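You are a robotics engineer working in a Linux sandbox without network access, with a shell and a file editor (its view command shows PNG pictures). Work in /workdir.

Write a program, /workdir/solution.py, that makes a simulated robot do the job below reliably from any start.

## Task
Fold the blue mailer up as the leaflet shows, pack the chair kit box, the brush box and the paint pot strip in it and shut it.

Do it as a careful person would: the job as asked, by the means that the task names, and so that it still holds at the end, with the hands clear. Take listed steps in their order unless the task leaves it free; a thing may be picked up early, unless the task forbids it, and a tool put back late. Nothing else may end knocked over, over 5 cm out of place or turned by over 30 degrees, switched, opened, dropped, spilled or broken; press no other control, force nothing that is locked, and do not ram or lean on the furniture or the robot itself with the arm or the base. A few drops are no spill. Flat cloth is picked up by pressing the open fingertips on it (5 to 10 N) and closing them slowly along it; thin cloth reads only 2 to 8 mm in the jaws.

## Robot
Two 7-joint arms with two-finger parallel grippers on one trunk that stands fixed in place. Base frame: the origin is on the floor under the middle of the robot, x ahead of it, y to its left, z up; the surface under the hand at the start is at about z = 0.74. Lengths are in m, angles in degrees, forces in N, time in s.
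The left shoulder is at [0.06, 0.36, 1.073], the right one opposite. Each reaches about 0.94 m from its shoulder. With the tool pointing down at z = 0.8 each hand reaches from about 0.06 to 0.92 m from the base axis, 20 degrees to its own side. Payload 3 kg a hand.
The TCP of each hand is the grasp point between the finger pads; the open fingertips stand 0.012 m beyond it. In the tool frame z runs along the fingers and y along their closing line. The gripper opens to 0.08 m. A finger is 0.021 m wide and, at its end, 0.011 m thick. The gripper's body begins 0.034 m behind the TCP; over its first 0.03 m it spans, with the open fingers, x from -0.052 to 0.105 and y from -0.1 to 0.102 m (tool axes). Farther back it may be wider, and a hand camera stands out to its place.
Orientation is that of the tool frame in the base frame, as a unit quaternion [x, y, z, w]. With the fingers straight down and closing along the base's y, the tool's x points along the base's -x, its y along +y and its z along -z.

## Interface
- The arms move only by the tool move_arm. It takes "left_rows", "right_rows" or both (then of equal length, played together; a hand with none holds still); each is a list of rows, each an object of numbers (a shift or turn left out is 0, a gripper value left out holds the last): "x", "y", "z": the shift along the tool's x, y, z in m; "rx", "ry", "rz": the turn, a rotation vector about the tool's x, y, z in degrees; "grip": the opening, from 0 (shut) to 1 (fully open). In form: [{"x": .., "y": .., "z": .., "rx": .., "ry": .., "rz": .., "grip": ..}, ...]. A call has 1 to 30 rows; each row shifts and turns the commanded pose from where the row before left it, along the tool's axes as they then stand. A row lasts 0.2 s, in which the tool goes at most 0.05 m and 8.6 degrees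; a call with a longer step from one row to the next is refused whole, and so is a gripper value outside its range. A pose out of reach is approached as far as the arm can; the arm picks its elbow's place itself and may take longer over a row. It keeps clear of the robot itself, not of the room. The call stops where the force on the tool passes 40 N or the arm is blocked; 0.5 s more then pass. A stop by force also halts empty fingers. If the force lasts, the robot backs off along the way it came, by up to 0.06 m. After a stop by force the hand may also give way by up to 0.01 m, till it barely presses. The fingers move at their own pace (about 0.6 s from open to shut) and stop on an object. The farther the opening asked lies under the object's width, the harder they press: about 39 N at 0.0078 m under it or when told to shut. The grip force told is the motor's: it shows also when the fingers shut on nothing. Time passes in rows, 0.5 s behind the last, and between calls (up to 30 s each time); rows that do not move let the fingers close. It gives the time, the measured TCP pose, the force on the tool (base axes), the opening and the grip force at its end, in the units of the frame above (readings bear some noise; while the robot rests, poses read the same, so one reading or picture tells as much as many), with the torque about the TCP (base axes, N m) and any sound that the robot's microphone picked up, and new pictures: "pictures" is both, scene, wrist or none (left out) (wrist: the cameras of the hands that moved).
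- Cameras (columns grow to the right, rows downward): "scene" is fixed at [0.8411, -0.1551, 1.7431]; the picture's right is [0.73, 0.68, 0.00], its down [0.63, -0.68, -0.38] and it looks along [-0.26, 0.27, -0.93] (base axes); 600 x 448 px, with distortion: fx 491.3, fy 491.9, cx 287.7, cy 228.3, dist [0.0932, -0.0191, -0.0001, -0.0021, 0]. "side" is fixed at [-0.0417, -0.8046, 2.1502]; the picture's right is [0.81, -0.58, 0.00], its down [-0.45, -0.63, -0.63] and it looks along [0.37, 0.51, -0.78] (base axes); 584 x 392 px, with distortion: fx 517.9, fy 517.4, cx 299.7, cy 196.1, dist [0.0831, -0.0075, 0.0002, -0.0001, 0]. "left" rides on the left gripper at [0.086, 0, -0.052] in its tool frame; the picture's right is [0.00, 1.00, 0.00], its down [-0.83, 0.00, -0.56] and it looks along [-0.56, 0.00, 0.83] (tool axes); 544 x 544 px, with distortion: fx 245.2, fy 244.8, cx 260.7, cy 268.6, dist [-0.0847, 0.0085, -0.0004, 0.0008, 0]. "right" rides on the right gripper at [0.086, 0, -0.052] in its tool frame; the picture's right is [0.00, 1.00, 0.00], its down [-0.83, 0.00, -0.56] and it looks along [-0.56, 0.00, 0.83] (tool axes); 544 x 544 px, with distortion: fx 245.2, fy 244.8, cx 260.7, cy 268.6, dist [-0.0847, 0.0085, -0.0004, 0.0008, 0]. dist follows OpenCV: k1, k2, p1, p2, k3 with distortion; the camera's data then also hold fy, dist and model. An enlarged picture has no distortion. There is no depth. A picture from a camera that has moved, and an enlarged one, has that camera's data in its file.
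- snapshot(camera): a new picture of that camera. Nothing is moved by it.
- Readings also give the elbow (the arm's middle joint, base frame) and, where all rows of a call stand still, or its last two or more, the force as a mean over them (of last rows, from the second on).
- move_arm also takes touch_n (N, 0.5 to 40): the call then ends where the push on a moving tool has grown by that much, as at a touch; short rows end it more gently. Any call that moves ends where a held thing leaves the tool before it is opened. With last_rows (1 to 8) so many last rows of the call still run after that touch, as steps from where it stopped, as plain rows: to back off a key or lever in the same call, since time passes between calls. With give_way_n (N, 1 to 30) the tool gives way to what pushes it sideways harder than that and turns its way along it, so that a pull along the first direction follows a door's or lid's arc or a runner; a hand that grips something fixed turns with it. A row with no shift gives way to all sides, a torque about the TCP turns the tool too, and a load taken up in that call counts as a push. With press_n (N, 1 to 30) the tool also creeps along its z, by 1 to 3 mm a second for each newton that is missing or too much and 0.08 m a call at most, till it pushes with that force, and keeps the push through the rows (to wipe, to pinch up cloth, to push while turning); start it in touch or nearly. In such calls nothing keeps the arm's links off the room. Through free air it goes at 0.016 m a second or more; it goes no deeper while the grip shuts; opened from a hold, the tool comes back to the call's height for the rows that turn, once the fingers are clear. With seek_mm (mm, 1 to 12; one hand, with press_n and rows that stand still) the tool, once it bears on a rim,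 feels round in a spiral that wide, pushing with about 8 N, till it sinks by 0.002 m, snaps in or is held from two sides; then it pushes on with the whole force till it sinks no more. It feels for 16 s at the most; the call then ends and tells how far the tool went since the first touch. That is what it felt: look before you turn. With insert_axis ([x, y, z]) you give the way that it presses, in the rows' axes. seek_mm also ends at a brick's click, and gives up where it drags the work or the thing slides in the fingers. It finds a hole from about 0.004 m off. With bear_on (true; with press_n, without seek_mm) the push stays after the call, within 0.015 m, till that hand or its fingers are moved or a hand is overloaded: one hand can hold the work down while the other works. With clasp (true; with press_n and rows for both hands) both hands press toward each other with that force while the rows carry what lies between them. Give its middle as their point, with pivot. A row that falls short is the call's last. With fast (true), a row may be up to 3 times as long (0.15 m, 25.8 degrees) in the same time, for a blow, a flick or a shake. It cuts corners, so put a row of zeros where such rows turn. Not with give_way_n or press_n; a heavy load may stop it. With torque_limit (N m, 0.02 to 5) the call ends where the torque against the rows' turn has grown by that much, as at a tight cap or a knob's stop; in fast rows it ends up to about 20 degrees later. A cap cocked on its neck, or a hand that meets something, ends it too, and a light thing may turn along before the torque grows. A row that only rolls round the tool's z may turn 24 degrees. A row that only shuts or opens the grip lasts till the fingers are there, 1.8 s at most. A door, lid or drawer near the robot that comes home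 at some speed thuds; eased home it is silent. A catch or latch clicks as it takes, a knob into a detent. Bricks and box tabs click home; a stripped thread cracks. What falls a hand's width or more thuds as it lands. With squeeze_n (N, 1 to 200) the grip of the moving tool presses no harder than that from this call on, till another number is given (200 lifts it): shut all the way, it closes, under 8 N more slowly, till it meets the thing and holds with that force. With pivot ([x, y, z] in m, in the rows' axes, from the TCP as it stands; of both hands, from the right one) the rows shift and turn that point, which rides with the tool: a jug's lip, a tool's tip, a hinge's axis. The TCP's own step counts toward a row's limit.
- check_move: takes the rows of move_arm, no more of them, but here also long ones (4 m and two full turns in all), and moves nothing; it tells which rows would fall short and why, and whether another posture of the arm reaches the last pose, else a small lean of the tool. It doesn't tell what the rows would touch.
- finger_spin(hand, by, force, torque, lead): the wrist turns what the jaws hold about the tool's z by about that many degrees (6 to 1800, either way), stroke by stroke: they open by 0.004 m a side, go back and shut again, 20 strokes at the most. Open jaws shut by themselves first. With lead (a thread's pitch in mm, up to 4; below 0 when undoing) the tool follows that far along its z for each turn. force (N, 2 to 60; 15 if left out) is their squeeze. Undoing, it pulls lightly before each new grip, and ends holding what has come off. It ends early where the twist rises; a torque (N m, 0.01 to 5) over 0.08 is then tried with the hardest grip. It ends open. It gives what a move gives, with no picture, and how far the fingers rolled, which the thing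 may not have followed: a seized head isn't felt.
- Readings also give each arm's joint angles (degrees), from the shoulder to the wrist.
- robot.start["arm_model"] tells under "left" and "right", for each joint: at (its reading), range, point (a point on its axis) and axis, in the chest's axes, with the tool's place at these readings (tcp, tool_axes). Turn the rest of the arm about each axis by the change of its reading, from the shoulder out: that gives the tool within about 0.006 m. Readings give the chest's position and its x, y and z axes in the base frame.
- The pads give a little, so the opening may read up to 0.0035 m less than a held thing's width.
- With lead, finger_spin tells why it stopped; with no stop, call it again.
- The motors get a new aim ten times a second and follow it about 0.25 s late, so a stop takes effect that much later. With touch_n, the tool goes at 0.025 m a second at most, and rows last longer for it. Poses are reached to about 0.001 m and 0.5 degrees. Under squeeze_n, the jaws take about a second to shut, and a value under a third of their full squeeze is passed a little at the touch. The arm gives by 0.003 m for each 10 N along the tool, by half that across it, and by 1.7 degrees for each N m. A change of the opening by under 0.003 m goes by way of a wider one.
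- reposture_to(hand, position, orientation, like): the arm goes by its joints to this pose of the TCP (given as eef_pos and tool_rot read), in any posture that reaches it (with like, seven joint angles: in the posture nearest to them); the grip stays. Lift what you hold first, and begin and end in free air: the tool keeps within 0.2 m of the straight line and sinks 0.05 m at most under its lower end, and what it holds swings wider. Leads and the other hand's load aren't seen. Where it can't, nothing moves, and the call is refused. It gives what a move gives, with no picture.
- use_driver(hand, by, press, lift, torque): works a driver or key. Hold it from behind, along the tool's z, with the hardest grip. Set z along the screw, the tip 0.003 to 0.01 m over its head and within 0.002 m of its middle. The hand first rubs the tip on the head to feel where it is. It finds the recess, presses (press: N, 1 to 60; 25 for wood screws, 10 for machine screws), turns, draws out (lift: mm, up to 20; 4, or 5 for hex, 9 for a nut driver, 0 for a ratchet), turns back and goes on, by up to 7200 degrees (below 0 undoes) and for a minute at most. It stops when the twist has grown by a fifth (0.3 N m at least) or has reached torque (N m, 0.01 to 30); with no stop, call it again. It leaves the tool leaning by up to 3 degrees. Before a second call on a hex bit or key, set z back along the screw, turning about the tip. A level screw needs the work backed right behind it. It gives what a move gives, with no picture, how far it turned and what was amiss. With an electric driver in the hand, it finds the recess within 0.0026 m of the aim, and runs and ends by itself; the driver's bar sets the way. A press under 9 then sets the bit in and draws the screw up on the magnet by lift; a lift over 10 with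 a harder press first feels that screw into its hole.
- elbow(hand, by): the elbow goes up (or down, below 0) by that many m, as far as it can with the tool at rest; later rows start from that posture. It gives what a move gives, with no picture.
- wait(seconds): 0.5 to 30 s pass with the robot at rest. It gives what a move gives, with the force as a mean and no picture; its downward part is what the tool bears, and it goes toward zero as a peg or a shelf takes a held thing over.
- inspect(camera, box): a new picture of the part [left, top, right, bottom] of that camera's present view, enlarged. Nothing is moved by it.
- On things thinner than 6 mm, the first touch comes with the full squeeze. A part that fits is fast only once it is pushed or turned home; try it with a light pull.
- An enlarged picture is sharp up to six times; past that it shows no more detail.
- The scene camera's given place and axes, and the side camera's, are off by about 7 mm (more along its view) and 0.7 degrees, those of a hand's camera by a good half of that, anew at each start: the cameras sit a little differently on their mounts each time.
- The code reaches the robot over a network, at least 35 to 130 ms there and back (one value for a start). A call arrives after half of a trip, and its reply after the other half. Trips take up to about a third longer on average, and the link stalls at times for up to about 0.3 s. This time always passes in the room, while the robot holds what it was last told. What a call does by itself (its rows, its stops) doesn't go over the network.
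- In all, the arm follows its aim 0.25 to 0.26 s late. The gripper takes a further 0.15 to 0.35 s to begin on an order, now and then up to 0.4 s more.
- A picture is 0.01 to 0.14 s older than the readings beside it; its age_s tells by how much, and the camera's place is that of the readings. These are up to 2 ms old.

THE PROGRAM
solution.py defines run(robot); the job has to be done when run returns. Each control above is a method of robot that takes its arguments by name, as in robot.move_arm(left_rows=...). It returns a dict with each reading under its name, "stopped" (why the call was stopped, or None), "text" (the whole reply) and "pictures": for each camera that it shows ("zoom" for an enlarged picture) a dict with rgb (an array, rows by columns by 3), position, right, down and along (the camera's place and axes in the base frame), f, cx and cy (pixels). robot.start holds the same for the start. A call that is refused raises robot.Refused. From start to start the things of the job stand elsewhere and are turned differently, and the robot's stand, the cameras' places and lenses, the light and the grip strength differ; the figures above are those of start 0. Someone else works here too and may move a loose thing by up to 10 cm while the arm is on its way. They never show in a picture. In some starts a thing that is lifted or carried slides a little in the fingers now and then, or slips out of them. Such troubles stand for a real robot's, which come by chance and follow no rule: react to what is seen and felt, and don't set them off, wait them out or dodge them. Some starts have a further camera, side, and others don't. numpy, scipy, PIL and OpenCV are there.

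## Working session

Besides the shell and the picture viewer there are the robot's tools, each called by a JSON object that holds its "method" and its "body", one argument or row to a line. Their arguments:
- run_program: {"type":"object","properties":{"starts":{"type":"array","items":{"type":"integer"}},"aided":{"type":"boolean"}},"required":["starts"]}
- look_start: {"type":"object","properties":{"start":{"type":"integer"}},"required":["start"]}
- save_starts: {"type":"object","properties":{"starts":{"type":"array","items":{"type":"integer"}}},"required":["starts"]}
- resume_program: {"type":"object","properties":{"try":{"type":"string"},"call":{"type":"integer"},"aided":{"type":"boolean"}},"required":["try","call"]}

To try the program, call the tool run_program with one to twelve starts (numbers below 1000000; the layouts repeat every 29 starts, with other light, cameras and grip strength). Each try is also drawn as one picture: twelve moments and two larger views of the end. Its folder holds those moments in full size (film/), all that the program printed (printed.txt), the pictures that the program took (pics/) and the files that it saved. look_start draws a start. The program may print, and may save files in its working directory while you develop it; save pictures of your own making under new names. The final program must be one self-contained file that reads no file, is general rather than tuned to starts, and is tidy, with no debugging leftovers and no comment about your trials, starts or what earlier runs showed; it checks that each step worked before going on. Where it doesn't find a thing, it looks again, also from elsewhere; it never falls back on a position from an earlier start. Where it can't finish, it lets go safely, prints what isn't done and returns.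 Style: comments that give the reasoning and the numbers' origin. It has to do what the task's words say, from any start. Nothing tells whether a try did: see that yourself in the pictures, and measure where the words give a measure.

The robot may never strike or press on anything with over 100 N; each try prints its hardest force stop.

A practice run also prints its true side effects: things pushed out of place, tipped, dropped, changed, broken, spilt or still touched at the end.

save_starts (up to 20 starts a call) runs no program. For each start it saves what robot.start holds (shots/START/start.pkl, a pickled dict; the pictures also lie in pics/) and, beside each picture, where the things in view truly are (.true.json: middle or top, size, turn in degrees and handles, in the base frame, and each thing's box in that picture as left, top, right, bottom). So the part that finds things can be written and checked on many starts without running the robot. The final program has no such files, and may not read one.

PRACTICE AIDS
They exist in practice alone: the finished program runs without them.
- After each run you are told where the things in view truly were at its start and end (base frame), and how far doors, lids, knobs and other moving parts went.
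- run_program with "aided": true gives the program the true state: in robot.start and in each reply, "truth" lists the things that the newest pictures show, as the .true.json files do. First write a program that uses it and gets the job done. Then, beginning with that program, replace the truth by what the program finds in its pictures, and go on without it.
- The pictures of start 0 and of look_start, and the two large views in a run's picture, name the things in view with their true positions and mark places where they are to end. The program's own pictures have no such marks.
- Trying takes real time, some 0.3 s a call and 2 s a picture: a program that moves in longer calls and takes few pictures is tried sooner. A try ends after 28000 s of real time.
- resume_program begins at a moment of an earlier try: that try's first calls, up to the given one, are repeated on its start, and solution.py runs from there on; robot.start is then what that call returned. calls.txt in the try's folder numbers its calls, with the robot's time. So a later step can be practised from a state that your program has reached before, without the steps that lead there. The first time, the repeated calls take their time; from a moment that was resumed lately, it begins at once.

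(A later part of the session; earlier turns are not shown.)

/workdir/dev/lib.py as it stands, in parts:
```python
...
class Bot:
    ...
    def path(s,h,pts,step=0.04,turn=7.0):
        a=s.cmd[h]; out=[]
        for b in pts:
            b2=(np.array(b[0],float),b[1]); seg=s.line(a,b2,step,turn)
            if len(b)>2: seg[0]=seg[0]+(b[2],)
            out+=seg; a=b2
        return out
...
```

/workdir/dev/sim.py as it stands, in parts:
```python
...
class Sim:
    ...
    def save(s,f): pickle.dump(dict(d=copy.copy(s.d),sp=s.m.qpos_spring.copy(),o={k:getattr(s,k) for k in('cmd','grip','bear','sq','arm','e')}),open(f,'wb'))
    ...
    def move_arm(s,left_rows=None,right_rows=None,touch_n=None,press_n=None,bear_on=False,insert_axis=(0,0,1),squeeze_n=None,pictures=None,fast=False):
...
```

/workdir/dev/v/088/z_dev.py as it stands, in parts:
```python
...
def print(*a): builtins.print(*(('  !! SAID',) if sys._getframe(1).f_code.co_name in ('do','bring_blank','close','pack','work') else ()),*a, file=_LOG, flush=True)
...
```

```bash
cd /workdir; cat dev/src/a_base.py; cat runs/088_start84/printed.txt; ls runs/088_start84 runs/088_start84/film
```

```text
"""Fold the blue mailer as its leaflet shows, pack the three things in it and shut it.

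The blank is slid to the table's edge, where a finger gets under its front wall.  From then on
one hand holds the box while the other folds.  A crease springs back to about 0.63 of its
deepest fold, so each flap is folded well past its place first.  Before and after each step the
hand cameras fit a jointed model of the card, which gives the box's place and tells whether the
step worked.

Lengths are in mm, angles in degrees, forces in N.  Most poses are written in the box's frame:
origin on the table under the middle of the floor panel, x to the right, y toward the lid.
"""
import contextlib
import itertools
import re

import cv2
import numpy as np
from scipy import ndimage, sparse
from scipy.optimize import least_squares
from scipy.sparse.csgraph import dijkstra
from scipy.spatial.transform import Rotation

X, Y, Z = np.eye(3)
LEFT, RIGHT = -1, 1              # also the sign of x on that side of the box
FRONT, BACK = -1, 1              # the sign of y
NAME = {LEFT: 'left', RIGHT: 'right'}
TABLE = 740.0                    # height of the table top, from the robot's description
SHOULDER = {LEFT: np.array([60.0, 360.0]), RIGHT: np.array([60.0, -360.0])}
SHOULDER_HEIGHT = 333.0          # over the table
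REACH = 790.0                    # from the shoulder to the wrist, with the elbow still a little bent
WRIST = 207.0                    # from the TCP back to the wrist's axes
FINGER_END = 12.0                # the fingertips stand this far beyond the TCP
FINGER_HALF = 10.5               # half a finger's width
FINGER_THICK = 11.0


class Trouble(Exception):
    """A step did not go as planned."""


# ---------------------------------------------------------------------------------- geometry

def cs(angle):
    return np.cos(np.radians(angle)), np.sin(np.radians(angle))


def unit(v):
    return np.asarray(v, float) / np.linalg.norm(v)


def wrap(angle):
    return (angle + 180) % 360 - 180


def rot(axis, angle):
    return cv2.Rodrigues(unit(axis) * np.radians(angle))[0]


def axes(z, y):
    """Tool axes with the fingers along z and their closing line as near to y as it can be."""
    z = unit(z)
    y = unit(y - z * (y @ z))
    return np.column_stack([np.cross(y, z), y, z])


def leaning(azimuth, lean):
    """Tool axes with the hand's body leaning toward the azimuth, its camera on the upper side."""
    return rot(Z, azimuth) @ rot(Y, lean) @ axes(-Z, Y)


def outward(side):
    """The azimuth that points away from the box on this side."""
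    return 90 - 90 * side


def between(keys, count):
    """Rows of numbers that run through the keys, count to each stretch, the first key left out."""
    keys = np.array(keys, float)
    return [a + (b - a) * k / count for a, b in zip(keys, keys[1:]) for k in range(1, count + 1)]


class Pose:
    """Place and axes of the TCP, with an opening of the jaws if that is to change."""

    def __init__(self, p, R, gap=None):
        self.p, self.R, self.gap = np.array(p, float), R, gap

    def moved(self, x=0.0, y=0.0, z=0.0):
        return Pose(self.p + (x, y, z), self.R)

    def back(self, distance):
        return Pose(self.p - distance * self.R[:, 2], self.R)

    def opened(self, gap):
        return Pose(self.p, self.R, gap)


def tip(point, R, x=0.0, y=0.0, gap=None):
    """The pose that brings the spot (x, y) of the plane of the fingertips' ends to the point."""
    return Pose(np.asarray(point, float) - R @ (x, y, FINGER_END), R, gap)


class Frame:
    """A frame that lies on the table."""

    def __init__(self, x, y, yaw):
        self.x, self.y, self.yaw = x, y, yaw
        self.origin, self.R = np.array([x, y, TABLE]), rot(Z, yaw)

    def point(self, p):
        return self.origin + np.asarray(p, float) @ self.R.T

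    def local(self, p):
        return (np.asarray(p, float) - self.origin) @ self.R

    def pose(self, pose):
        return Pose(self.point(pose.p), self.R @ pose.R, pose.gap)

    def local_pose(self, pose):
        return Pose(self.local(pose.p), self.R.T @ pose.R, pose.gap)


ROOM = Frame(0.0, 0.0, 0.0)      # the base frame, with z counted from the table top


# ------------------------------------------------------------------------------------ motion

class Arms:
    """Moves the hands through poses given in self.frame, or in a frame named in the call."""

    GIVE = np.array([0.15, 0.15, 0.3])       # mm a newton along the tool's axes

    def __init__(self, robot):
        self.robot, self.reading, self.frame = robot, robot.start, ROOM
        self.aim, self.doubt, self.heard = {}, {}, ''
        for side in NAME:
            self.catch_up(side)

    def call(self, control, **arguments):
        try:
            reply = getattr(self.robot, control)(**arguments)
        except self.robot.Refused as refusal:
            raise Trouble(f'{control} was refused: {refusal}')
        if 'left_eef_pos' in reply:
            self.reading = reply
        self.heard += ''.join(line for line in reply['text'].split('\n') if line.startswith('heard'))
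        return reply

    def measured(self, side):
        """The hand's pose in the base frame."""
        name = NAME[side]
        return Pose(1000 * np.array(self.reading[name + '_eef_pos']),
                    Rotation.from_quat(self.reading[name + '_tool_rot']).as_matrix())

    def pose(self, side):
        return self.frame.local_pose(self.measured(side))

    def aimed(self, side):
        return self.frame.local_pose(self.aim[side])

    def force(self, side):
        return np.array(self.reading[NAME[side] + '_contact_force']) @ self.frame.R

    def gap(self, side):
        return 1000 * self.reading[NAME[side] + '_finger_gap']

    def spare_roll(self, side):
        """How far the wrist's last joint is from its upper end."""
        return self.robot.start['arm_model'][NAME[side]]['range'][6][1] - self.reading[NAME[side] + '_joint angles'][6]

    def holds_card(self, side):
        return 1.5 < self.gap(side) < 5.5        # the card reads 2.5 to 3

    def holds_thing(self, side):
        upright = self.measured(side).R[2, 2] < -0.95
        return upright and self.gap(side) > 14 and self.reading[NAME[side] + '_grasp_force'] > 15

    def loaded(self, side):
        return np.linalg.norm(self.force(side)) > 2.5        # a free hand reads up to 2 N

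    def catch_up(self, side):
        """Rows count from the commanded pose: the measured one plus what the arm gives."""
        pose = self.measured(side)
        if self.loaded(side):
            pose.p -= pose.R @ (self.GIVE * (pose.R.T @ self.frame.R @ self.force(side)))
        self.aim[side], self.doubt[side] = pose, 2.0

    def refine(self, side):
        """Each move ends about 0.6 mm off at random, so a free hand's readings are averaged in."""
        aim, pose, share = self.aim[side], self.measured(side), self.doubt[side] / (self.doubt[side] + 0.4)
        self.aim[side] = Pose(aim.p + share * (pose.p - aim.p),
                              aim.R @ cv2.Rodrigues(share * cv2.Rodrigues(aim.R.T @ pose.R)[0])[0])
        self.doubt[side] = (1 - share) * self.doubt[side] + 0.06

    def together(self, paths, step=40.0, turn=7.0, frame=None, **options):
        """Moves the hands in step through their lists of poses; tells whether a touch has ended the move."""
        frame = frame or self.frame
        rows, ends, at = {s: [] for s in paths}, {s: [] for s in paths}, dict(self.aim)
        for goals in zip(*paths.values()):
            goals = dict(zip(paths, map(frame.pose, goals)))
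            spin = {s: Rotation.from_matrix(at[s].R.T @ g.R).as_rotvec(degrees=True) for s, g in goals.items()}
            count = max(1, *(int(np.ceil(max(np.linalg.norm(g.p - at[s].p) / step, np.linalg.norm(spin[s]) / turn)))
                             for s, g in goals.items()))
            for side, goal in goals.items():
                shift, twist = (goal.p - at[side].p) / count, spin[side] / count
                for k in range(count):
                    row = dict(zip(('x', 'y', 'z', 'rx', 'ry', 'rz'),
                                   map(float, [*(at[side].R.T @ shift / 1000), *twist])))
                    if k == 0 and goal.gap is not None:
                        row['grip'] = float(np.clip(goal.gap / 80, 0, 1))
                    at[side] = Pose(at[side].p + shift, at[side].R @ cv2.Rodrigues(np.radians(twist))[0], goal.gap)
                    rows[side].append(row)
                    ends[side].append(at[side])
        for first in range(0, len(next(iter(rows.values()))), 30):
            part = slice(first, first + 30)
            reply = self.call('move_arm', **{NAME[s] + '_rows': rows[s][part] for s in paths}, **options)
            stop, short = reply['stopped'], 'out of reach' in reply['text']
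            miss = max(np.linalg.norm(self.measured(s).p - ends[s][part][-1].p) for s in paths)
            for side in paths:
                self.aim[side] = ends[side][part][-1]
                if stop or short or 'press_n' in options:
                    self.catch_up(side)
                elif not self.loaded(side):
                    self.refine(side)
            if stop and 'left the tool' in stop:     # card that springs in the jaws passes for a lost load
                row = first + max(int((re.findall(r'stopped in row (\d+)', reply['text']) or [1])[0]) - 1, 1)
                rest = {side: [ROOM.local_pose(end) for end in ends[side][row:]] for side in paths}
                return self.together(rest, step, turn, ROOM, **options)
            if stop and 'as much as was asked' not in stop:
                raise Trouble(stop)
            if short and miss > 4 and 'press_n' not in options:
                raise Trouble('a pose was out of reach')
            if stop:
                return True
        return False

    def go(self, side, *poses, **options):
        return self.together({side: poses}, **options)

    def grip(self, side, gap, **options):
        self.go(side, self.aimed(side).opened(gap), **options)

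    def press(self, side, *forces, way=-Z, rows=5, **options):
        """Pushes with each force in turn.  A first touch above 6 N would overshoot to a force stop."""
        for force in forces:
            here = self.aimed(side)
            self.go(side, *[here] * rows, press_n=force, insert_axis=[float(v) for v in here.R.T @ way], **options)

    def reposture(self, side, pose, joints):
        """Goes to the pose through free air, in the arm's posture nearest to these joint angles."""
        pose = self.frame.pose(pose)
        self.call('reposture_to', hand=NAME[side], position=[float(v) for v in pose.p / 1000],
                  orientation=[float(v) for v in Rotation.from_matrix(pose.R).as_quat()], like=list(joints))
        self.catch_up(side)

    def relax(self, side):
        """An elbow that has swung round stays so, and would meet the other arm: brings it back up."""
        if abs(self.reading[NAME[side] + '_joint angles'][0]) > 80:      # the shoulder is turned over
            self.reposture(side, self.aimed(side), (0, 0, 0, 125, 0, 50, 0))
        x, y = unit(self.measured(side).back(WRIST).p[:2] - SHOULDER[side])
        if abs((1000 * np.array(self.reading[NAME[side] + '_elbow'][:2]) - SHOULDER[side]) @ (-y, x)) > 45:
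            self.call('elbow', hand=NAME[side], by=0.2)
            self.catch_up(side)
The mailer is folded, packed and shut.
runs/088_start84:
calls.txt
film
film.png
pics
printed.txt
solution.py

runs/088_start84/film:
00_0s.png
01_29s.png
02_51s.png
03_96s.png
04_127s.png
05_159s.png
06_200s.png
07_260s.png
08_330s.png
09_458s.png
10_567s.png
11_681s.png
```

```bash
cd /workdir; tail -n 110 runs/088_start84/calls.txt | cut -c1-220
```

```text
242 492.5 s move_arm
243 493.2 s move_arm
244 494.6 s move_arm
245 495.8 s move_arm
246 499.3 s move_arm
247 502.9 s move_arm
248 505.5 s move_arm
249 510.5 s move_arm
250 513.5 s move_arm
251 515.5 s move_arm
252 517.6 s move_arm
253 517.7 s snapshot
254 519.8 s move_arm
255 521.0 s move_arm
256 523.1 s move_arm
257 524.4 s move_arm
258 524.5 s snapshot
259 524.6 s snapshot
260 526.0 s move_arm
261 528.9 s move_arm
262 530.0 s elbow
263 530.1 s snapshot
264 532.6 s move_arm
265 532.6 s snapshot
266 534.5 s move_arm
267 534.6 s snapshot
268 536.5 s move_arm
269 537.9 s move_arm
270 539.6 s move_arm
271 541.7 s move_arm
272 544.8 s move_arm
273 544.9 s snapshot
274 545.1 s snapshot
275 548.2 s move_arm
276 551.5 s move_arm
277 553.0 s move_arm
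278 554.1 s move_arm
279 555.5 s move_arm
280 556.8 s move_arm
281 556.9 s snapshot
282 559.9 s move_arm
283 561.4 s elbow
284 561.4 s snapshot
285 563.4 s move_arm
286 563.4 s snapshot
287 565.2 s move_arm
288 565.2 s snapshot
289 567.1 s move_arm
290 568.5 s move_arm
291 569.5 s move_arm
292 571.3 s move_arm
293 573.7 s move_arm
294 573.7 s snapshot
295 573.9 s snapshot
296 577.0 s move_arm
297 580.4 s move_arm
298 581.6 s move_arm
299 583.0 s move_arm
300 584.1 s move_arm
301 584.2 s snapshot
302 587.2 s move_arm
303 587.3 s snapshot
304 589.6 s move_arm
305 589.7 s snapshot
306 591.3 s move_arm
307 591.4 s snapshot
308 593.6 s move_arm
309 595.1 s move_arm
310 596.2 s move_arm
311 598.0 s move_arm
312 600.0 s move_arm
313 600.1 s snapshot
314 600.5 s snapshot
315 603.7 s move_arm
316 606.7 s move_arm
317 608.0 s move_arm
318 609.2 s move_arm
319 610.4 s move_arm
320 610.4 s snapshot
321 612.7 s move_arm
322 612.8 s snapshot
323 613.0 s snapshot
324 619.2 s move_arm
325 620.4 s move_arm
326 622.0 s move_arm
327 623.6 s move_arm
328 630.1 s move_arm
329 631.3 s move_arm
330 635.3 s move_arm
331 637.1 s move_arm
332 643.2 s move_arm
333 644.0 s move_arm
334 644.8 s move_arm
335 645.5 s move_arm
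336 646.3 s move_arm
337 649.3 s move_arm
338 650.7 s move_arm
339 655.2 s move_arm
340 659.9 s move_arm
341 662.5 s move_arm
342 662.5 s snapshot
343 662.7 s snapshot
344 668.5 s move_arm
345 671.1 s move_arm
346 672.4 s move_arm
347 676.6 s move_arm
348 677.9 s move_arm
349 680.5 s move_arm
350 680.5 s snapshot
351 680.7 s snapshot
```

```bash
cd /workdir; ls runs/088_start84/pics | tail -80 | tr '\n' ' '; cat dev/src/z_dev.py; cat dev/src/c_spy.py; cat dev/build
```

```text
148_right.json 148_right.png 159_left.json 159_left.png 160_right.json 160_right.png 167_right.json 167_right.png 196_left.json 196_left.png 197_right.json 197_right.png 215_left.json 215_left.png 230_left.json 230_left.png 257_left.json 257_left.png 258_right.json 258_right.png 273_left.json 273_left.png 279_left.json 279_left.png 280_right.json 280_right.png 295_right.json 295_right.png 300_left.json 300_left.png 301_right.json 301_right.png 305_right.json 305_right.png 307_right.json 307_right.png 309_right.json 309_right.png 316_right.json 316_right.png 317_left.json 317_left.png 324_right.json 324_right.png 327_right.json 327_right.png 329_right.json 329_right.png 331_right.json 331_right.png 338_right.json 338_right.png 339_left.json 339_left.png 345_right.json 345_right.png 347_right.json 347_right.png 349_right.json 349_right.png 351_right.json 351_right.png 358_right.json 358_right.png 359_left.json 359_left.png 365_right.json 365_right.png 367_left.json 367_left.png 368_right.json 368_right.png 388_left.json 388_left.png 389_right.json 389_right.png 397_left.json 397_left.png 398_right.json 398_right.png 
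# ---- development wrapper
import pickle, sys, builtins, traceback, os, time
np.set_printoptions(precision=1, suppress=True, linewidth=160)
REAL = 'S' not in globals() and 'Sim' not in globals()
_LOG = open('log.txt', 'w') if REAL else sys.stdout
def print(*a): builtins.print(*(('  !! SAID',) if sys._getframe(1).f_code.co_name in ('do','bring_blank','close','pack','work') else ()),*a, file=_LOG, flush=True)
EDGES={(0.581, 0.227): 400, (0.521, 0.128): 350, (0.526, 0.245): 400, (0.542, 0.123): 450, (0.549, 0.13): 400, (0.578, 0.139): 450, (0.583, 0.299): 400, (0.52, 0.065): 400, (0.461, 0.179): 350, (0.628, 0.235): 500, (0.528, 0.199): 400, (0.726, 0.341): 500, (0.711, 0.182): 450, (0.499, 0.171): 400, (0.608, 0.362): 450, (0.586, 0.059): 450, (0.524, 0.085): 400, (0.55, 0.222): 350, (0.619, 0.184): 450, (0.53, 0.23): 400, (0.672, 0.232): 450, (0.45, 0.166): 350, (0.531, 0.167): 400, (0.553, 0.151): 400, (0.649, 0.098): 400, (0.596, 0.073): 450, (0.544, 0.089): 450, (0.776, 0.199): 550, (0.635, 0.223): 450}
def things(r):
    t=r.get('truth',[])
    if isinstance(t,dict): t=t.get('things',t)
    return {x['name']:x for x in t}
def angles(t):
    o=' '.join(''.join(w[0] for w in n.split()[2:]).upper()+f"={x['now']:.0f}" for n,x in sorted(t.items()) if 'now' in x and abs(x['now'])>2.5)
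    if 'blue mailer' in t: m=t['blue mailer']; o+=f" | {m['centre'][0]*1000:.0f} {m['centre'][1]*1000:.0f} {m['yaw']}"+(f" tilt {m['tilt']}" if m['tilt']>1 else '')
    return o
_N=[0]
def dump(tag,o):
    _N[0]+=1
    for p in o['pics'].values(): p=dict(p)
    pickle.dump(o,open(f'look{_N[0]:03d}_{tag}.pkl','wb'))
    print(f'LOOK {_N[0]} {tag}:',angles(o['truth']))
_call=Arms.call; _C=[0]
def call(s,control,**kw):
    if REAL and _J: _ST[_C[0]]=pickle.dumps(enc(_J[0])); pickle.dump((_C[0],_ST[_C[0]]),_SF); _SF.flush()
    _C[0]+=1
    f=sys._getframe(1); chain=[]
    while f:
        if isinstance(f.f_locals.get('self'),Job) and f.f_code.co_name[0]!='<': chain.append(f'{f.f_code.co_name}')
        f=f.f_back
    r=_call(s,control,**kw)
    if control!='snapshot':
        o=f"#{_C[0]} {chain[0] if chain else ''}"
        for k in NAME:
            n=NAME[k]
            if n+'_rows' in kw or kw.get('hand')==n: o+=f" {n[0].upper()}{np.round(s.pose(k).p,1).tolist()} F{np.round(s.force(k)).astype(int).tolist()} g{s.gap(k):.1f} q{np.round(r[n+'_joint angles']).astype(int).tolist()}".replace(', ',',')
        print(o)
        x=' | '.join(l for l in r['text'].split('\n') if l and not (control=='elbow' and 'out of reach' in l) and not l.startswith(('time','left_','right_','chest','left joints allow','right joints allow','stops so far')))
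        if x: print('  !!',x[:400])
        if not REAL: print('       ',s.robot.report())
    return r
Arms.call=call
_refine=Arms.refine; _ERR=[]
def refine(s,side):
    _ERR.append((_C[0],side,*(s.measured(side).p-s.aim[side].p),s.doubt[side])); _refine(s,side)
Arms.refine=refine
_J=[]; _ST={}; _SF=open('states.pkl','wb') if REAL else None
SKIP=('robot','reading','views','T','now','card','distances')
def enc(o,top=None):
    if type(o).__name__ in('Job','Arms','Eyes','Pose','Frame','Pinch','Card'):
        return ('__o',type(o).__name__,{k:enc(v) for k,v in o.__dict__.items() if k not in SKIP and not callable(v) and not(k=='arms' and type(o).__name__!='Job')})
    if isinstance(o,dict): return {k:enc(v) for k,v in o.items()}
    if type(o) in(list,tuple): return type(o)(enc(v) for v in o)
    return o
def dec(o,into=None):
    if type(o) is tuple and len(o)==3 and isinstance(o[0],str) and o[0]=='__o':
        n=into if into is not None else object.__new__(globals()[o[1]])
        for k,v in o[2].items(): setattr(n,k,dec(v,getattr(n,k,None) if k in('arms','eyes') else None))
        return n
    if isinstance(o,dict): return {k:dec(v) for k,v in o.items()}
    if type(o) in(list,tuple): return type(o)(dec(v) for v in o)
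    return o
def restore(job,run,n):
    f=open(f'/workdir/runs/{run}/states.pkl','rb')
    while True:
        k,b=pickle.load(f)
        if k==n:
            dec(pickle.loads(b),job); _C[0]=n; p=f'/workdir/runs/{run}/dist.pkl'
            job.eyes.distances=pickle.load(open(p,'rb')) if os.path.exists(p) else [np.full((len(Eyes.XS),len(Eyes.YS)),500.0)]*2
            _N[0]=n; return
def see(job,tag='',cam='side'):
    r=job.arms.call('snapshot',camera=cam); print('SEE',tag,angles(things(r)))
def run(robot):
    job=Job(robot); _J.append(job)
    try: MAIN(job)
    except Exception:
        e=sys.exc_info(); print('FAIL',repr(e[1]),[(f.name,f.lineno) for f in traceback.extract_tb(e[2])][2:])
    pickle.dump((_C[0],pickle.dumps(enc(job))),_SF); _SF.flush()
    pickle.dump(job.eyes.distances,open('dist.pkl','wb'))
    print('END',angles(things(robot.snapshot(camera='scene')))); np.save('err.npy',np.array(_ERR))
def MAIN(job): job.work()
def see_all(job,tag='',cams=('scene','left','right'),keep=None):
    T={}
    for c in cams: T.update(things(job.arms.call('snapshot',camera=c)))
    o=angles(T)
    if keep: o=' '.join(w for w in o.split('|')[0].split() if re.match(keep,w))+' |'+o.split('|')[-1]
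    print('SEE',tag,o); return T

_Eyes=Eyes
def _short(n): return ''.join(w[0] for w in n.split()).upper()
class Eyes(_Eyes):
    def __init__(s,arms): _Eyes.__init__(s,arms); s.T={}; s.now={}
    def shoot(s,sides):
        a=s.arms; pics={}; T={}; real=a.call
        def call(control,**kw):
            r=real(control,**kw); T.update(things(r)); pics[{'left':LEFT,'right':RIGHT}[kw['camera']]]=r['pictures'][kw['camera']]; return r
        a.call=call
        try: vs=_Eyes.shoot(s,sides)
        finally: del a.call
        s.T.update(T); s.now=T; f=sys._getframe(1); L=f.f_locals
        more=((L['box'].x,L['box'].y,L['box'].yaw),[dict(x) for x in L['folds']],L['loose']) if f.f_code.co_name=='fit_box' else ()
        dump(f.f_code.co_name,dict(pics=pics,truth=T,reading={k:v for k,v in a.reading.items() if k.startswith(('left_','right_'))},more=more,mounts=dict(s.mounts),white=dict(s.white)))
        return vs
    def survey(s):
        r=_Eyes.survey(s); print('SURVEY edge %.0f at %.0f %.0f %.0f'%(r[0],r[1].x,r[1].y,r[1].yaw),'board %.0f %.0f %.0f'%(s.board.x,s.board.y,s.board.yaw)); return r
    def blank_still_at(s,B,f):
        r=_Eyes.blank_still_at(s,B,f)
        if not r: print('  !! blank not still')
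        return r
    def fit_box(s,sides,box,folds,loose):
        t=time.process_time(); r=_Eyes.fit_box(s,sides,box,folds,loose); t=time.process_time()-t
        if not r: print('  !! FIT none %.0fs'%t); return r
        m=s.now.get('blue mailer'); o='FIT %.0fs %.0f %.0f %.1f'%(t,r[0].x,r[0].y,r[0].yaw); bad=False
        if m: e=np.array([r[0].x-1000*m['centre'][0],r[0].y-1000*m['centre'][1],wrap(r[0].yaw-m['yaw'])]); o+=f' err {e}'; bad=abs(e).max()>(3.5 if loose else 7)
        for n,a in r[1].items():
            t=s.now.get('blue mailer '+n); o+=f' {_short(n)}={a:.0f}'+(f"({t['now']:.0f})" if t else '')
            if t and abs(t['now']-a)>10 and 'top' not in n and 'inner' not in n: bad=True
        print(('  !! ' if bad else '')+o); return r
    def match_thing(s,*a):
        r=_Eyes.match_thing(s,*a); s.score=r[0]; return r
    def find_thing(s,views,name,near,within,top,*a):
        r=_Eyes.find_thing(s,views,name,near,within,top,*a); t=s.now.get(name); o=f'THING {sys._getframe(1).f_code.co_name} {name} {s.score:.2f}'
        if r and t: o+=f" err {-r.local(1000*np.array(t['centre']))[:2]} {(r.yaw-t['yaw']+90)%180-90:.0f} z{top-(1000*t['centre'][2]-732):.0f}"
        if t: o+=f" inbox {s.arms.frame.local(1000*np.array(t['centre']))} {wrap(t['yaw']-s.arms.frame.yaw):.0f} tilt {t['tilt']}"
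        print(o+('' if r else ' NONE')); return r
#!/bin/bash
# build [truth|vision] [main.py]
cd /workdir/dev/src; cat a_base.py b_card.py c_vision.py c_eyes.py $([ "$1" = truth ] && echo c_truth.py || echo c_spy.py) d_plan.py e_job.py z_dev.py $2 > /workdir/solution.py; python3 /workdir/dev/lint.py /workdir/solution.py; python3 -m py_compile /workdir/solution.py
```

```bash
cd /workdir; cat dev/src/c_eyes.py
```

```text
class Eyes:
    """Finds things in the hand cameras' pictures."""

    XS, YS, CELL = np.arange(200.0, 1150.0, 4.0), np.arange(-700.0, 800.0, 4.0), 4.0     # the map of the table

    def __init__(self, arms):
        self.arms, self.card = arms, Card()
        self.mounts = {side: np.zeros(6) for side in NAME}
        self.white, self.distances, self.board = {}, None, None

    def shoot(self, sides):
        arms = self.arms
        views = [View(arms.call('snapshot', camera=NAME[side])['pictures'][NAME[side]], side, self.mounts,
                      arm_balls(arms, side, True) + arm_balls(arms, -side, False)) for side in sides]
        for view in views:       # a camera's first picture shows mostly table
            self.white.setdefault(view.side, view.white)
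        return views

    # ------------------------------------------------------------------- fitting the model

    def matches(self, views, state, band):
        """For each view: rim points, their places, the way across the edge and where the edge was found."""
        found = []
        for view in views:
            which, local, pixels, way = self.card.edges(view, state)
            offset, ok = find_edges(view, pixels, way, band)
            found.append((which[ok], local[ok], way[ok], ((pixels * way).sum(1) + offset)[ok]))
        return found

    def misses(self, views, found, state, mounts):
        panels = self.card.panels(state)
        return np.concatenate([
            (view.project(self.card.points(panels, which, local), mounts[view.side]) * way).sum(1) - at
            for view, (which, local, way, at) in zip(views, found)])

    def settle(self, views, state, prior, spread, bands, calibrate=False):
        """Gauss-Newton steps that lay the model's edges on the pictures', searching ever nearer.

        Only numbers with a spread are moved.  With calibrate the cameras' mounts are fitted too.
        """
        count = len(state)
        guess = np.r_[state, self.mounts[LEFT], self.mounts[RIGHT]]
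        prior = np.r_[prior, np.zeros(12)]
        spread = np.r_[spread, np.tile([3, 3, 3, 0.4, 0.4, 0.4], 2) * calibrate]     # as the robot's description says
        free = np.flatnonzero(spread)

        def misses(v):
            return self.misses(views, found, v[:count], {LEFT: v[count:count + 6], RIGHT: v[count + 6:]})

        for band in bands:
            found = self.matches(views, guess[:count], band)
            miss = misses(guess)
            slopes = np.array([(misses(guess + 0.1 * (np.arange(len(guess)) == k)) - miss) / 0.1 for k in free]).T
            step, noise = np.zeros(len(free)), band / 2
            for _ in range(3):       # strays are weighed down
                weight = 1 / (noise ** 2 + 4 * (miss + slopes @ step) ** 2)
                step = -np.linalg.solve(slopes.T @ (weight[:, None] * slopes) + np.diag(spread[free] ** -2.0),
                                        slopes.T @ (weight * miss) + (guess - prior)[free] / spread[free] ** 2)
            guess[free] += step
            self.mounts.update({LEFT: guess[count:count + 6].copy(), RIGHT: guess[count + 6:].copy()})
        return guess[:count]

    def merit(self, views, state, band=1.5):
        """How well the state explains the pictures, and the share of its edges that are found."""
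        merit, hits = 0.0, []
        for view in views:
            cover = self.card.cover(view, state)
            merit += (view.seen[cover] * np.sign(view.blue[cover] - BLUE)).sum() / 40
            _, _, pixels, way = self.card.edges(view, state)
            hits += list(find_edges(view, pixels, way, band)[1])
        return merit + 2 * sum(hits) - len(hits), sum(hits) / max(len(hits), 40)

    # ----------------------------------------------------------------------- the flat blank

    def lay_out(self, views, images, z):
        """The mean of the images on the table's map, and where any view shows it."""
        seen = [view.flatten(view.seen, self.XS, self.YS, z) > 0.99 for view in views]
        total = sum(view.flatten(image, self.XS, self.YS, z) * s for view, image, s in zip(views, images, seen))
        return total / np.maximum(sum(seen), 1), sum(seen) > 0

    def search_blank(self, views):
        """Tries the blank's shape at every place and turn on the map."""
        blue, _ = self.lay_out(views, [np.sign(view.blue - BLUE) for view in views], 3)
        best, half = (-np.inf,), 80
        blue = np.pad(blue.astype(np.float32), half)
        for yaw in range(0, 360, 4):
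            shape = np.zeros((2 * half + 1,) * 2, np.uint8)
            for outline in (self.card.corners - MIDDLE) @ rot(Z, yaw).T / self.CELL + half:
                cv2.fillConvexPoly(shape, outline[:, 1::-1].round().astype(np.int32), 1)
            rimmed = 2.0 * shape.astype(np.float32) - cv2.dilate(shape, np.ones((13, 13)))
            score = cv2.matchTemplate(blue, rimmed, cv2.TM_CCORR)
            i, j = np.unravel_index(score.argmax(), score.shape)
            best = max(best, (score[i, j], self.XS[i], self.YS[j], yaw))
        return about_middle(*best[1:])

    def fit_blank(self, views, guess, fold, calibrate=False):
        """The frame of the blank, flat or nearly so; None if the pictures do not all show it at one place."""
        angles = np.array(list(fold.values()))
        spread = np.r_[50, 50, 20, 8 * (angles != 0)]
        for frame in (guess, None):
            frame = frame or self.search_blank(views)
            state = np.r_[frame.x, frame.y, frame.yaw, angles]
            state = self.settle(views, state, state, spread, (12, 8, 6, 6, 4, 2, 1.5, 1.5), calibrate)
            if min(self.merit([view], state)[1] for view in views) > 0.55:
                return Frame(state[0], state[1], wrap(state[2]))
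        return None

    def look_round(self, frame, azimuths, heights):
        """Pictures of the blank from both hands."""
        middle = ROOM.local(frame.point(MIDDLE))
        self.arms.together({side: [viewpoint(side, middle, azimuth, 230, height).opened(80)]
                            for side, azimuth, height in zip(NAME, azimuths, heights)}, frame=ROOM)
        return self.shoot(NAME)

    def look_down(self, x):
        self.arms.together({side: [Pose((x, 30 - side * 200, 350), axes(-Z, Y), 80)] for side in NAME}, frame=ROOM)
        return self.shoot(NAME)

    def find_blank(self, guess, fold):
        for azimuths in ((130, -130), (100, -150), (155, -100)):
            views = self.look_round(guess, azimuths, (300, 300))
            blank = self.fit_blank(views, guess, fold)
            if blank:
                return blank
            guess = self.search_blank(self.look_down(520))
        raise Trouble('the blank is not to be seen')

    def blank_still_at(self, blank, fold):
        views = self.shoot(NAME)
        state = np.r_[blank.x, blank.y, blank.yaw, list(fold.values())]
        fit = self.settle(views, state, state, np.r_[20, 20, 10, np.zeros(len(FLAT))], (12, 8, 4, 3))
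        return self.merit(views, fit)[1] > 0.4 and np.linalg.norm((fit - state)[:3] * (1, 1, 3)) < 6

    # ------------------------------------------------------------------------------ the box

    def scan(self, views, state, tries):
        """Each try is {place in the state: values}; of all their combinations the best one is kept."""
        for grid in tries:
            states = np.tile(state, (1 + np.prod([len(values) for values in grid.values()]), 1))
            states[1:, list(grid)] = list(itertools.product(*grid.values()))
            state = max(states, key=lambda s: self.merit(views, s, 3.5)[0] - 0.2 * abs(s - state).sum())
        return state

    def fit_box(self, sides, box, folds, loose):
        """The box's frame and the angles of the creases that may have moved; None if the model does not fit.

        The fit starts from each of the folds.  The loose creases may be at any angle that card rests at.
        """
        views, names, best = self.shoot(sides), list(FLAT), (-np.inf,)

        def angles(*creases, step=8):
            return {3 + names.index(name): np.arange(-96 if name == 'lid' else -16, 101, step) for name in creases}

        for shift, turn in ((0, 0), (24, 8), (120, 40)):     # ever farther from where it should be
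            spread = np.r_[15, 15, 15, [25 if name in loose else 8 if name in SPINE else 2 for name in names]]
            tries = [angles(name) for name in names if name in loose]
            if shift:
                slide = np.linspace(-1, 1, 9)
                tries = [{0: box.x + shift * slide, 1: box.y + shift * slide}, {2: box.yaw + turn * slide},
                         angles('back wall', 'lid', step=14), angles('lid', 'tuck flap', step=14)] + tries
            for fold in folds:
                start = state = np.r_[box.x, box.y, box.yaw, [fold[name] for name in names]]
                for bands in ((12, 8, 6, 4) if shift else (8, 6, 4), (4, 3, 2, 1.5, 1.5)):
                    state = self.scan(views, state, tries)
                    state = self.settle(views, state, np.where(spread > 8, state, start), spread, bands)
                best = max(best, (*self.merit(views, state), list(state)))
            _, share, state = best
            if share > 0.57:     # a good fit finds 0.6 of a shut box's edges, 0.9 of an open one's
                return Frame(*state[:3]), {name: state[3 + k] for k, name in enumerate(names) if spread[3 + k] > 2}
            loose = (*loose, *SPINE)
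        return None

    # --------------------------------------------------------------------------- the things

    def match_thing(self, views, name, near, within, top, yaws, cell):
        """The best (score, x, y, yaw) for the thing's patches, each with a rim of another colour."""
        half, rim = int(75 / cell), 4.0
        xs, ys = (middle + cell * np.arange(-half - within // cell, half + within // cell + 1) for middle in near)
        grid = cell * np.stack(np.meshgrid(*[np.arange(-half, half + 1)] * 2, indexing='ij'), -1)
        seen, maps, best = [view.flatten(view.seen, xs, ys, top) for view in views], [], (-np.inf,)
        for colour, *_, depth in PATCHES[name]:
            # What is coloured both on the level of a box's top and on that of its foot is its footprint.
            masks = [view.coloured(colour, self.white[view.side], 0.5 * (depth > 0)) for view in views]
            masks = [np.minimum(view.flatten(mask, xs, ys, top), view.flatten(mask, xs, ys, top - depth))
                     for view, mask in zip(views, masks)]
            maps.append(sum(s * (2 * mask - 1) for s, mask in zip(seen, masks)) / np.maximum(sum(seen), 1))
        for yaw in yaws:
            score, local = 0.0, grid @ rot(Z, yaw)[:2, :2]
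            for (_, place, length, width, _), shown in zip(PATCHES[name], maps):
                out = (abs(local - (place, 0)) - (length / 2, width / 2)).max(2)
                inner = np.clip(0.5 - out / cell, 0, 1)
                outer = np.clip(0.5 - (out - rim) / cell, 0, 1) - inner
                inner *= np.where(out > -rim, 1, 0.3)        # the print is in the middle
                shape = (inner / inner.sum() - outer / outer.sum()) / 2 / len(maps)
                score = score + cv2.matchTemplate(shown, shape.astype(np.float32), cv2.TM_CCORR)
            i, j = np.unravel_index(score.argmax(), score.shape)
            best = max(best, (score[i, j], xs[i + half], ys[j + half], yaw))
        return best

    def find_thing(self, views, name, near, within, top):
        """The frame of the thing whose top is that high, or None.  What is not the thing scores 0.2 at most."""
        yaws = range(0, 360 if len(PATCHES[name]) > 1 else 180, 6)
        _, x, y, yaw = self.match_thing(views, name, near, within, top, yaws, 3.0)
        score, x, y, yaw = self.match_thing(views, name, (x, y), 6, top, yaw + np.arange(-5, 6), 1.0)
        return Frame(x, y, yaw) if score > 0.3 else None

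    def top_at(self, thing):
        """The height of the top of a thing that lies there: on the board, or beside it."""
        return THING_HEIGHT + BOARD_HEIGHT * (abs(self.board.local(thing.origin)[:2]) < BOARD_HALF).all()

    # --------------------------------------------------------------------------- the table

    def find_table_edge(self, views):
        """The x at which the bright table top begins: the farthest strong step that runs along y."""
        xs, ys, found = np.arange(250.0, 680.0), np.arange(-350.0, 550.0, 5.0), []
        for view in views:
            light = np.log(view.flatten(view.rgb.min(2), xs, ys, 0) + 0.05)
            plain = view.flatten(view.seen * (view.blue < BLUE), xs, ys, 0) > 0.99
            usable = plain[6:] & plain[:-6]
            step = ((light[6:] - light[:-6]).clip(-0.5, 0.5) * usable).sum(1) / np.maximum(usable.sum(1), 40)
            if step.max() > 0.2:
                last = np.flatnonzero(step > 0.5 * step.max())[-1]
                near = slice(max(last - 7, 0), last + 2)
                found.append(np.average(xs[3:-3][near], weights=step[near].clip(0) ** 2))
        return float(np.median(found)) if len(found) > 1 else None

    def find_obstacles(self, views, blank, edge):
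        """Maps whatever on the table is coloured or has sharp edges, apart from the blank."""
        busy = []
        for view in views:
            light = np.log(view.rgb.mean(2) + 0.05)
            busy.append(((ndimage.gaussian_gradient_magnitude(light, 1.0) > 0.03)
                         | (np.ptp(view.rgb, axis=2) > 0.2 * view.rgb.max(2))).astype(np.float32))
        share, _ = self.lay_out(views, busy, 0)
        taken = (share > 0.45) & (self.XS[:, None] > edge + 10)
        card = np.zeros(taken.shape, np.uint8)
        for outline in (blank.point(self.card.corners)[..., :2] - (self.XS[0], self.YS[0])) / self.CELL:
            cv2.fillConvexPoly(card, outline[:, ::-1].round().astype(np.int32), 1)
        taken &= ~ndimage.binary_dilation(card, iterations=4)
        blobs, _ = ndimage.label(ndimage.binary_closing(taken, iterations=2))
        taken = (np.bincount(blobs.ravel()) > 40)[blobs] & (blobs > 0)
        taken = ndimage.binary_fill_holes(taken)
        # The board and its things, within 180 of the red box, are low enough for a hand's body to pass over.
        tall = taken & (np.hypot(self.XS[:, None] - self.board.x, self.YS - self.board.y) > 180)
        self.distances = [self.CELL * (ndimage.distance_transform_edt(~cells) - ndimage.distance_transform_edt(cells))
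                          for cells in (taken, tall)]

    def clearance(self, points, tall=False):
        """How far these points are from the nearest obstacle, or the nearest tall one; below zero inside."""
        cells = np.moveaxis(points[..., :2] - (self.XS[0], self.YS[0]), -1, 0) / self.CELL
        return ndimage.map_coordinates(self.distances[tall], cells, order=1, mode='nearest')

    def survey(self):
        """The table's edge and the blank's frame.  Three views a hand also tell how its camera sits."""
        for x in (500, 580, 440):
            views = self.look_down(x)
            guess = self.search_blank(views)
            views += self.look_round(guess, (100, -150), (330, 270)) + self.look_round(guess, (155, -85), (270, 330))
            blank = self.fit_blank(views, guess, FLAT, calibrate=True)
            edge = blank and self.find_table_edge(views)
            self.board = self.find_thing(views, 'brush box', (620, -100), 400, BOARD_HEIGHT + THING_HEIGHT)
            if edge and self.board:      # the brush box lies in the board's middle
                self.find_obstacles(views, blank, edge)
                return edge, blank
            self.mounts.update({side: np.zeros(6) for side in NAME})
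        raise Trouble('the blank, the brush box or the edge of the table is not to be seen')
```

```bash
cd /workdir; python3 -c "
from PIL import Image
fs=['324_right','327_right','329_right','331_right','338_right','345_right','347_right','351_right','358_right','365_right']
W=400
im=Image.new('RGB',(W*5,W*2))
for i,f in enumerate(fs):
    im.paste(Image.open(f'runs/088_start84/pics/{f}.png').resize((W,W)),(W*(i%5),W*(i//5)))
im.save('tmp/a.png')
"; grep -n "THINGS\b" dev/src/*.py | head -5; grep -n -A12 "^THINGS" dev/src/*.py; grep -rl "broken" runs/*/printed.txt 2>/dev/null | head
```

```text
dev/src/b_card.py:76:THINGS = {'chair kit box': (112, 52), 'brush box': (125, 32), 'paint pot strip': (108, 22)}
dev/src/c_truth.py:23:    def things(s): return {n:(s.thing(n),s.T[n]['centre'][2]*1000-TABLE+8) for n in THINGS if s.T[n]['centre'][2]>0.755 and np.linalg.norm(s.arms.frame.local(s.thing(n).origin))>90}
dev/src/e_job.py:735:            for other in list(THINGS)[list(THINGS).index(name) + 1:]:
dev/src/e_job.py:743:                half = np.array(THINGS[other]) / 2
dev/src/e_job.py:747:                        room[way] = min(room[way], way * y - THINGS[name][1] / 2)
dev/src/b_card.py:76:THINGS = {'chair kit box': (112, 52), 'brush box': (125, 32), 'paint pot strip': (108, 22)}
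dev/src/b_card.py-77-THING_HEIGHT = 16.0
dev/src/b_card.py-78-BOARD_HALF, BOARD_HEIGHT = (75.0, 125.0), 12.0       # the board that they lie on
dev/src/b_card.py-79-# Their coloured patches: colour, place along the thing, length, width, and how far down it reaches.
dev/src/b_card.py-80-PATCHES = {'chair kit box': [('tan', 0, 112, 52, THING_HEIGHT)], 'brush box': [('red', 0, 125, 32, THING_HEIGHT)],
dev/src/b_card.py-81-           'paint pot strip': [(colour, 21.6 * (k - 2), 12, 12, 0)
dev/src/b_card.py-82-                               for k, colour in enumerate(('red', 'yellow', 'green', 'blue', 'black'))]}
dev/src/b_card.py-83-# Least and greatest (hue, saturation, brightness against the table's).
dev/src/b_card.py-84-COLOURS = {'red': ((-25, 0.22, 0.1), (16, 1, 9)), 'tan': ((22, 0.1, 0.1), (95, 0.8, 9)),
dev/src/b_card.py-85-           'yellow': ((38, 0.25, 0.5), (75, 1, 9)), 'green': ((90, 0.15, 0.3), (170, 1, 9)),
dev/src/b_card.py-86-           'blue': ((200, 0.35, 0.5), (245, 1, 9)), 'black': ((-60, 0, 0), (300, 0.4, 0.5))}
```

View /workdir/tmp/a.png

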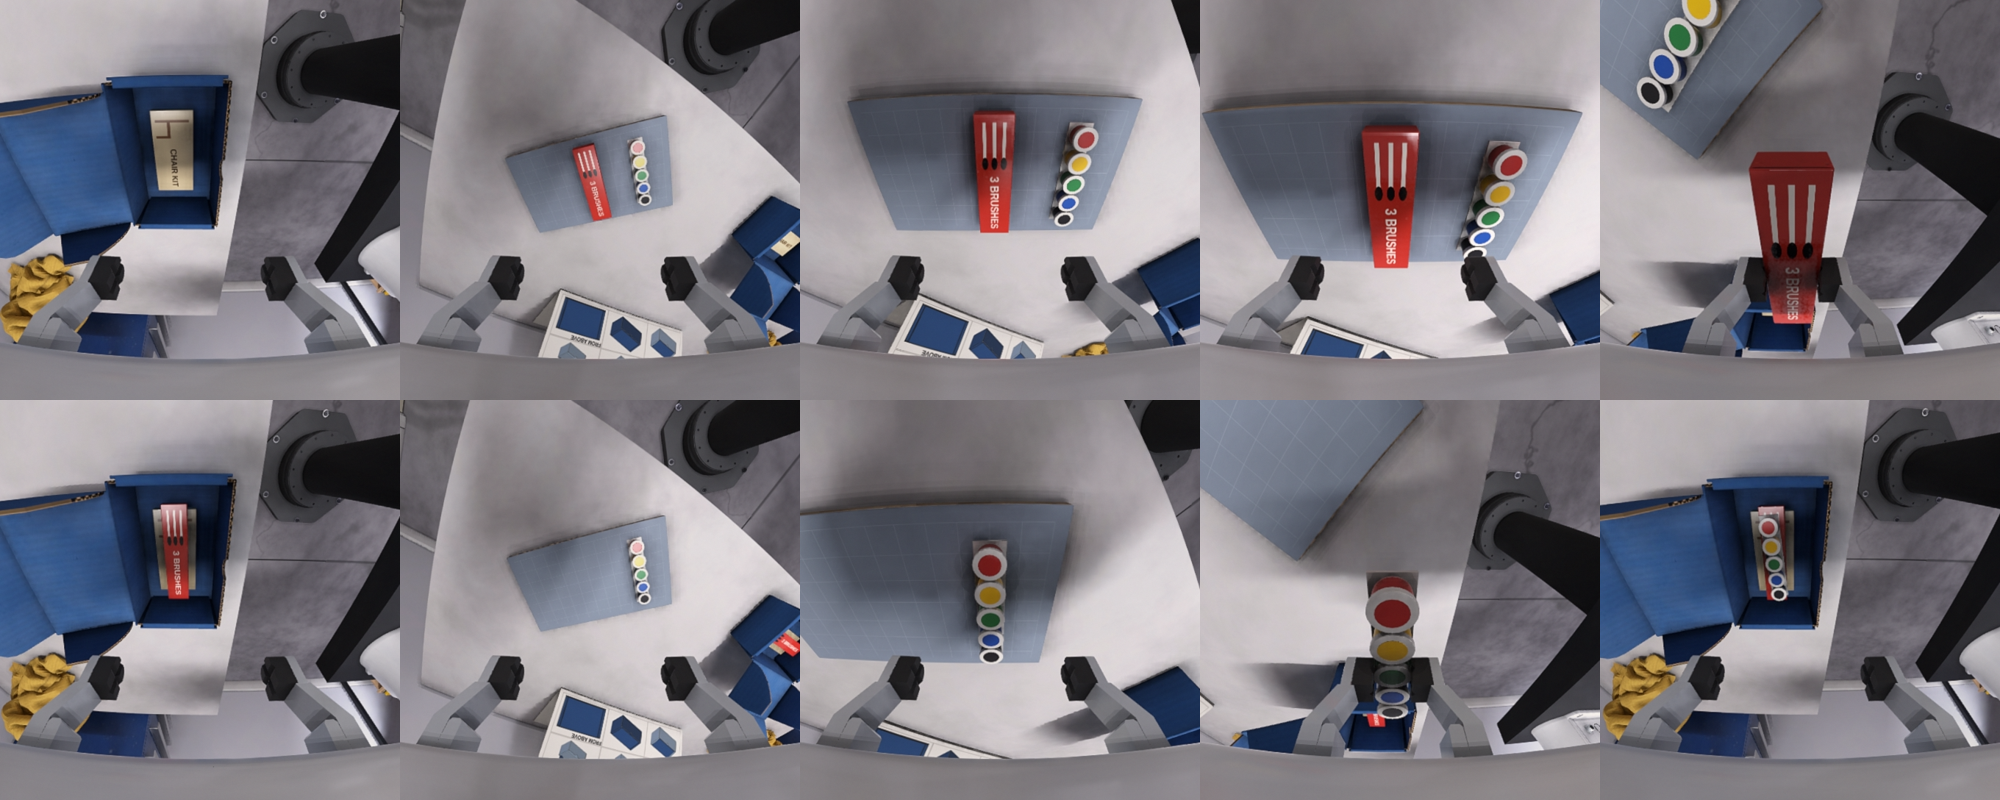

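```bash
cd /workdir; python3 -c "
from PIL import Image
import glob,re
def held(run):
    fs=sorted(glob.glob(f'runs/{run}/pics/*_right.png'))
    out=[]
    for f in fs:
        n=int(f.split('/')[-1][:3])
        import os
        if os.path.exists(f.replace(f'{n:03d}_right',f'{n+1:03d}_left')): out.append(f)
    return out
W=500
fs=['runs/088_start84/pics/338_right.png','runs/088_start84/pics/345_right.png']+held('088_start83')[-2:-1]+held('088_start81')[-2:-1]
print(fs)
im=Image.new('RGB',(W*4,W))
for i,f in enumerate(fs):
    box=(150,190,400,460) if i!=1 else (150,90,350,310)
    im.paste(Image.open(f).crop(box).resize((W,W),Image.LANCZOS),(W*i,0))
im.save('tmp/a.png')
"; cat runs/088_start84/pics/338_right.json; ls runs | grep -E "^08[0-9]" | tr '\n' ' '
```

```text
['runs/088_start84/pics/338_right.png', 'runs/088_start84/pics/345_right.png', 'runs/088_start83/pics/338_right.png', 'runs/088_start81/pics/346_right.png']
{"position": [0.5182, -0.1859, 0.9078], "right": [-1.0, -0.0012, -0.0005], "down": [-0.0013, 0.8272, 0.5619], "along": [-0.0003, 0.5619, -0.8272], "f": 245.2, "cx": 260.7, "cy": 268.6, "fy": 244.8, "dist": [-0.0847, 0.0085, -0.0004, 0.0008, 0], "model": "radial", "age_s": 0.026}080_start59 081_start57 082_start57 083_start59 084_start59 085_start59 086_start59 087_start57 087_start59 087_start64 087_start69 087_start70 087_start72 087_start73 087_start76 088_start65 088_start68 088_start71 088_start74 088_start75 088_start77 088_start78 088_start79 088_start81 088_start82 088_start83 088_start84 
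```

View /workdir/tmp/a.png

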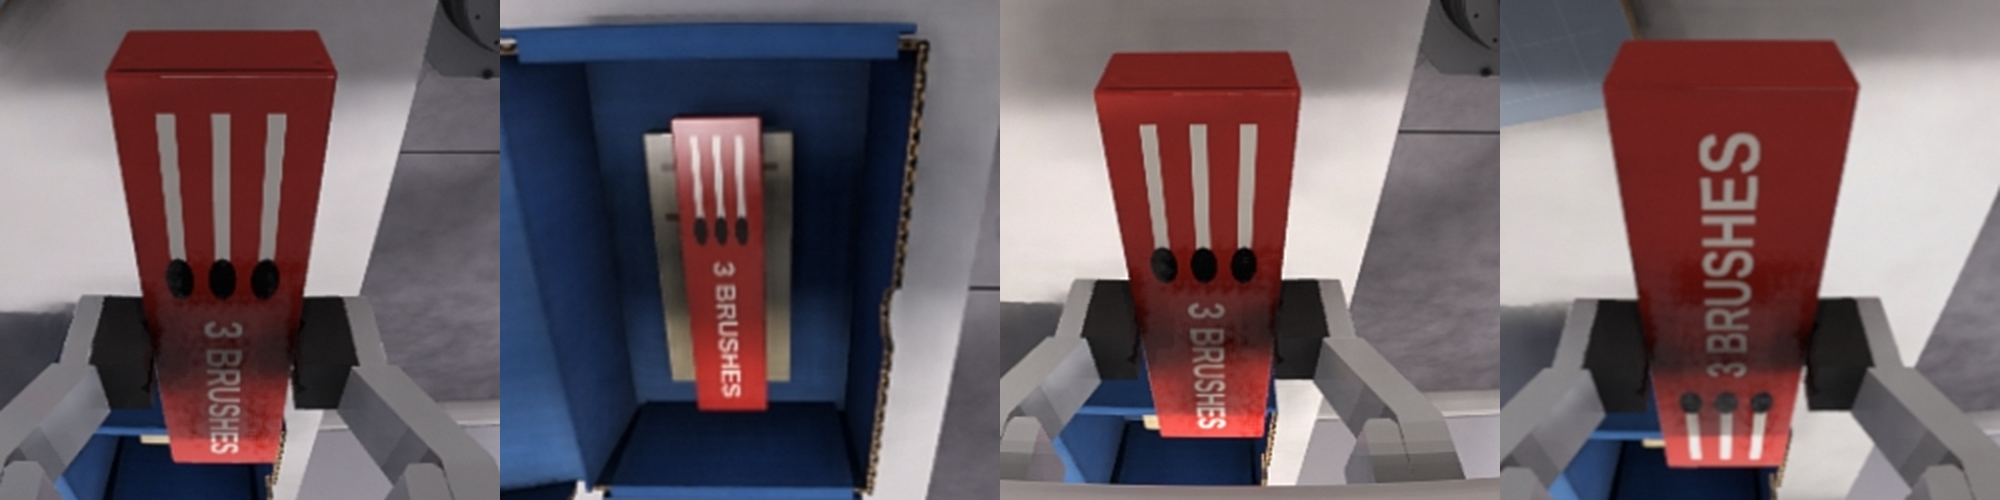

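```bash
cd /workdir; cp solution.py tmp/final088.py; cat > solution.py <<'E'
def run(robot):
    def show(tag, r):
        t=r.get('truth',[])
        if isinstance(t,dict): t=t.get('things',t)
        print(tag, r['right_eef_pos'], r['right_contact_force'], r['right_finger_gap'], r['right_grasp_force'], [l for l in r['text'].split('\n') if l.startswith(('heard','stop'))], [x for x in t if x['name']=='brush box'])
    show('start', robot.start)
    show('grip', robot.move_arm(right_rows=[{'grip':0.0}]))
    show('still', robot.move_arm(right_rows=[{}]*3, pictures='wrist'))
E
```

```text
(no output)
```

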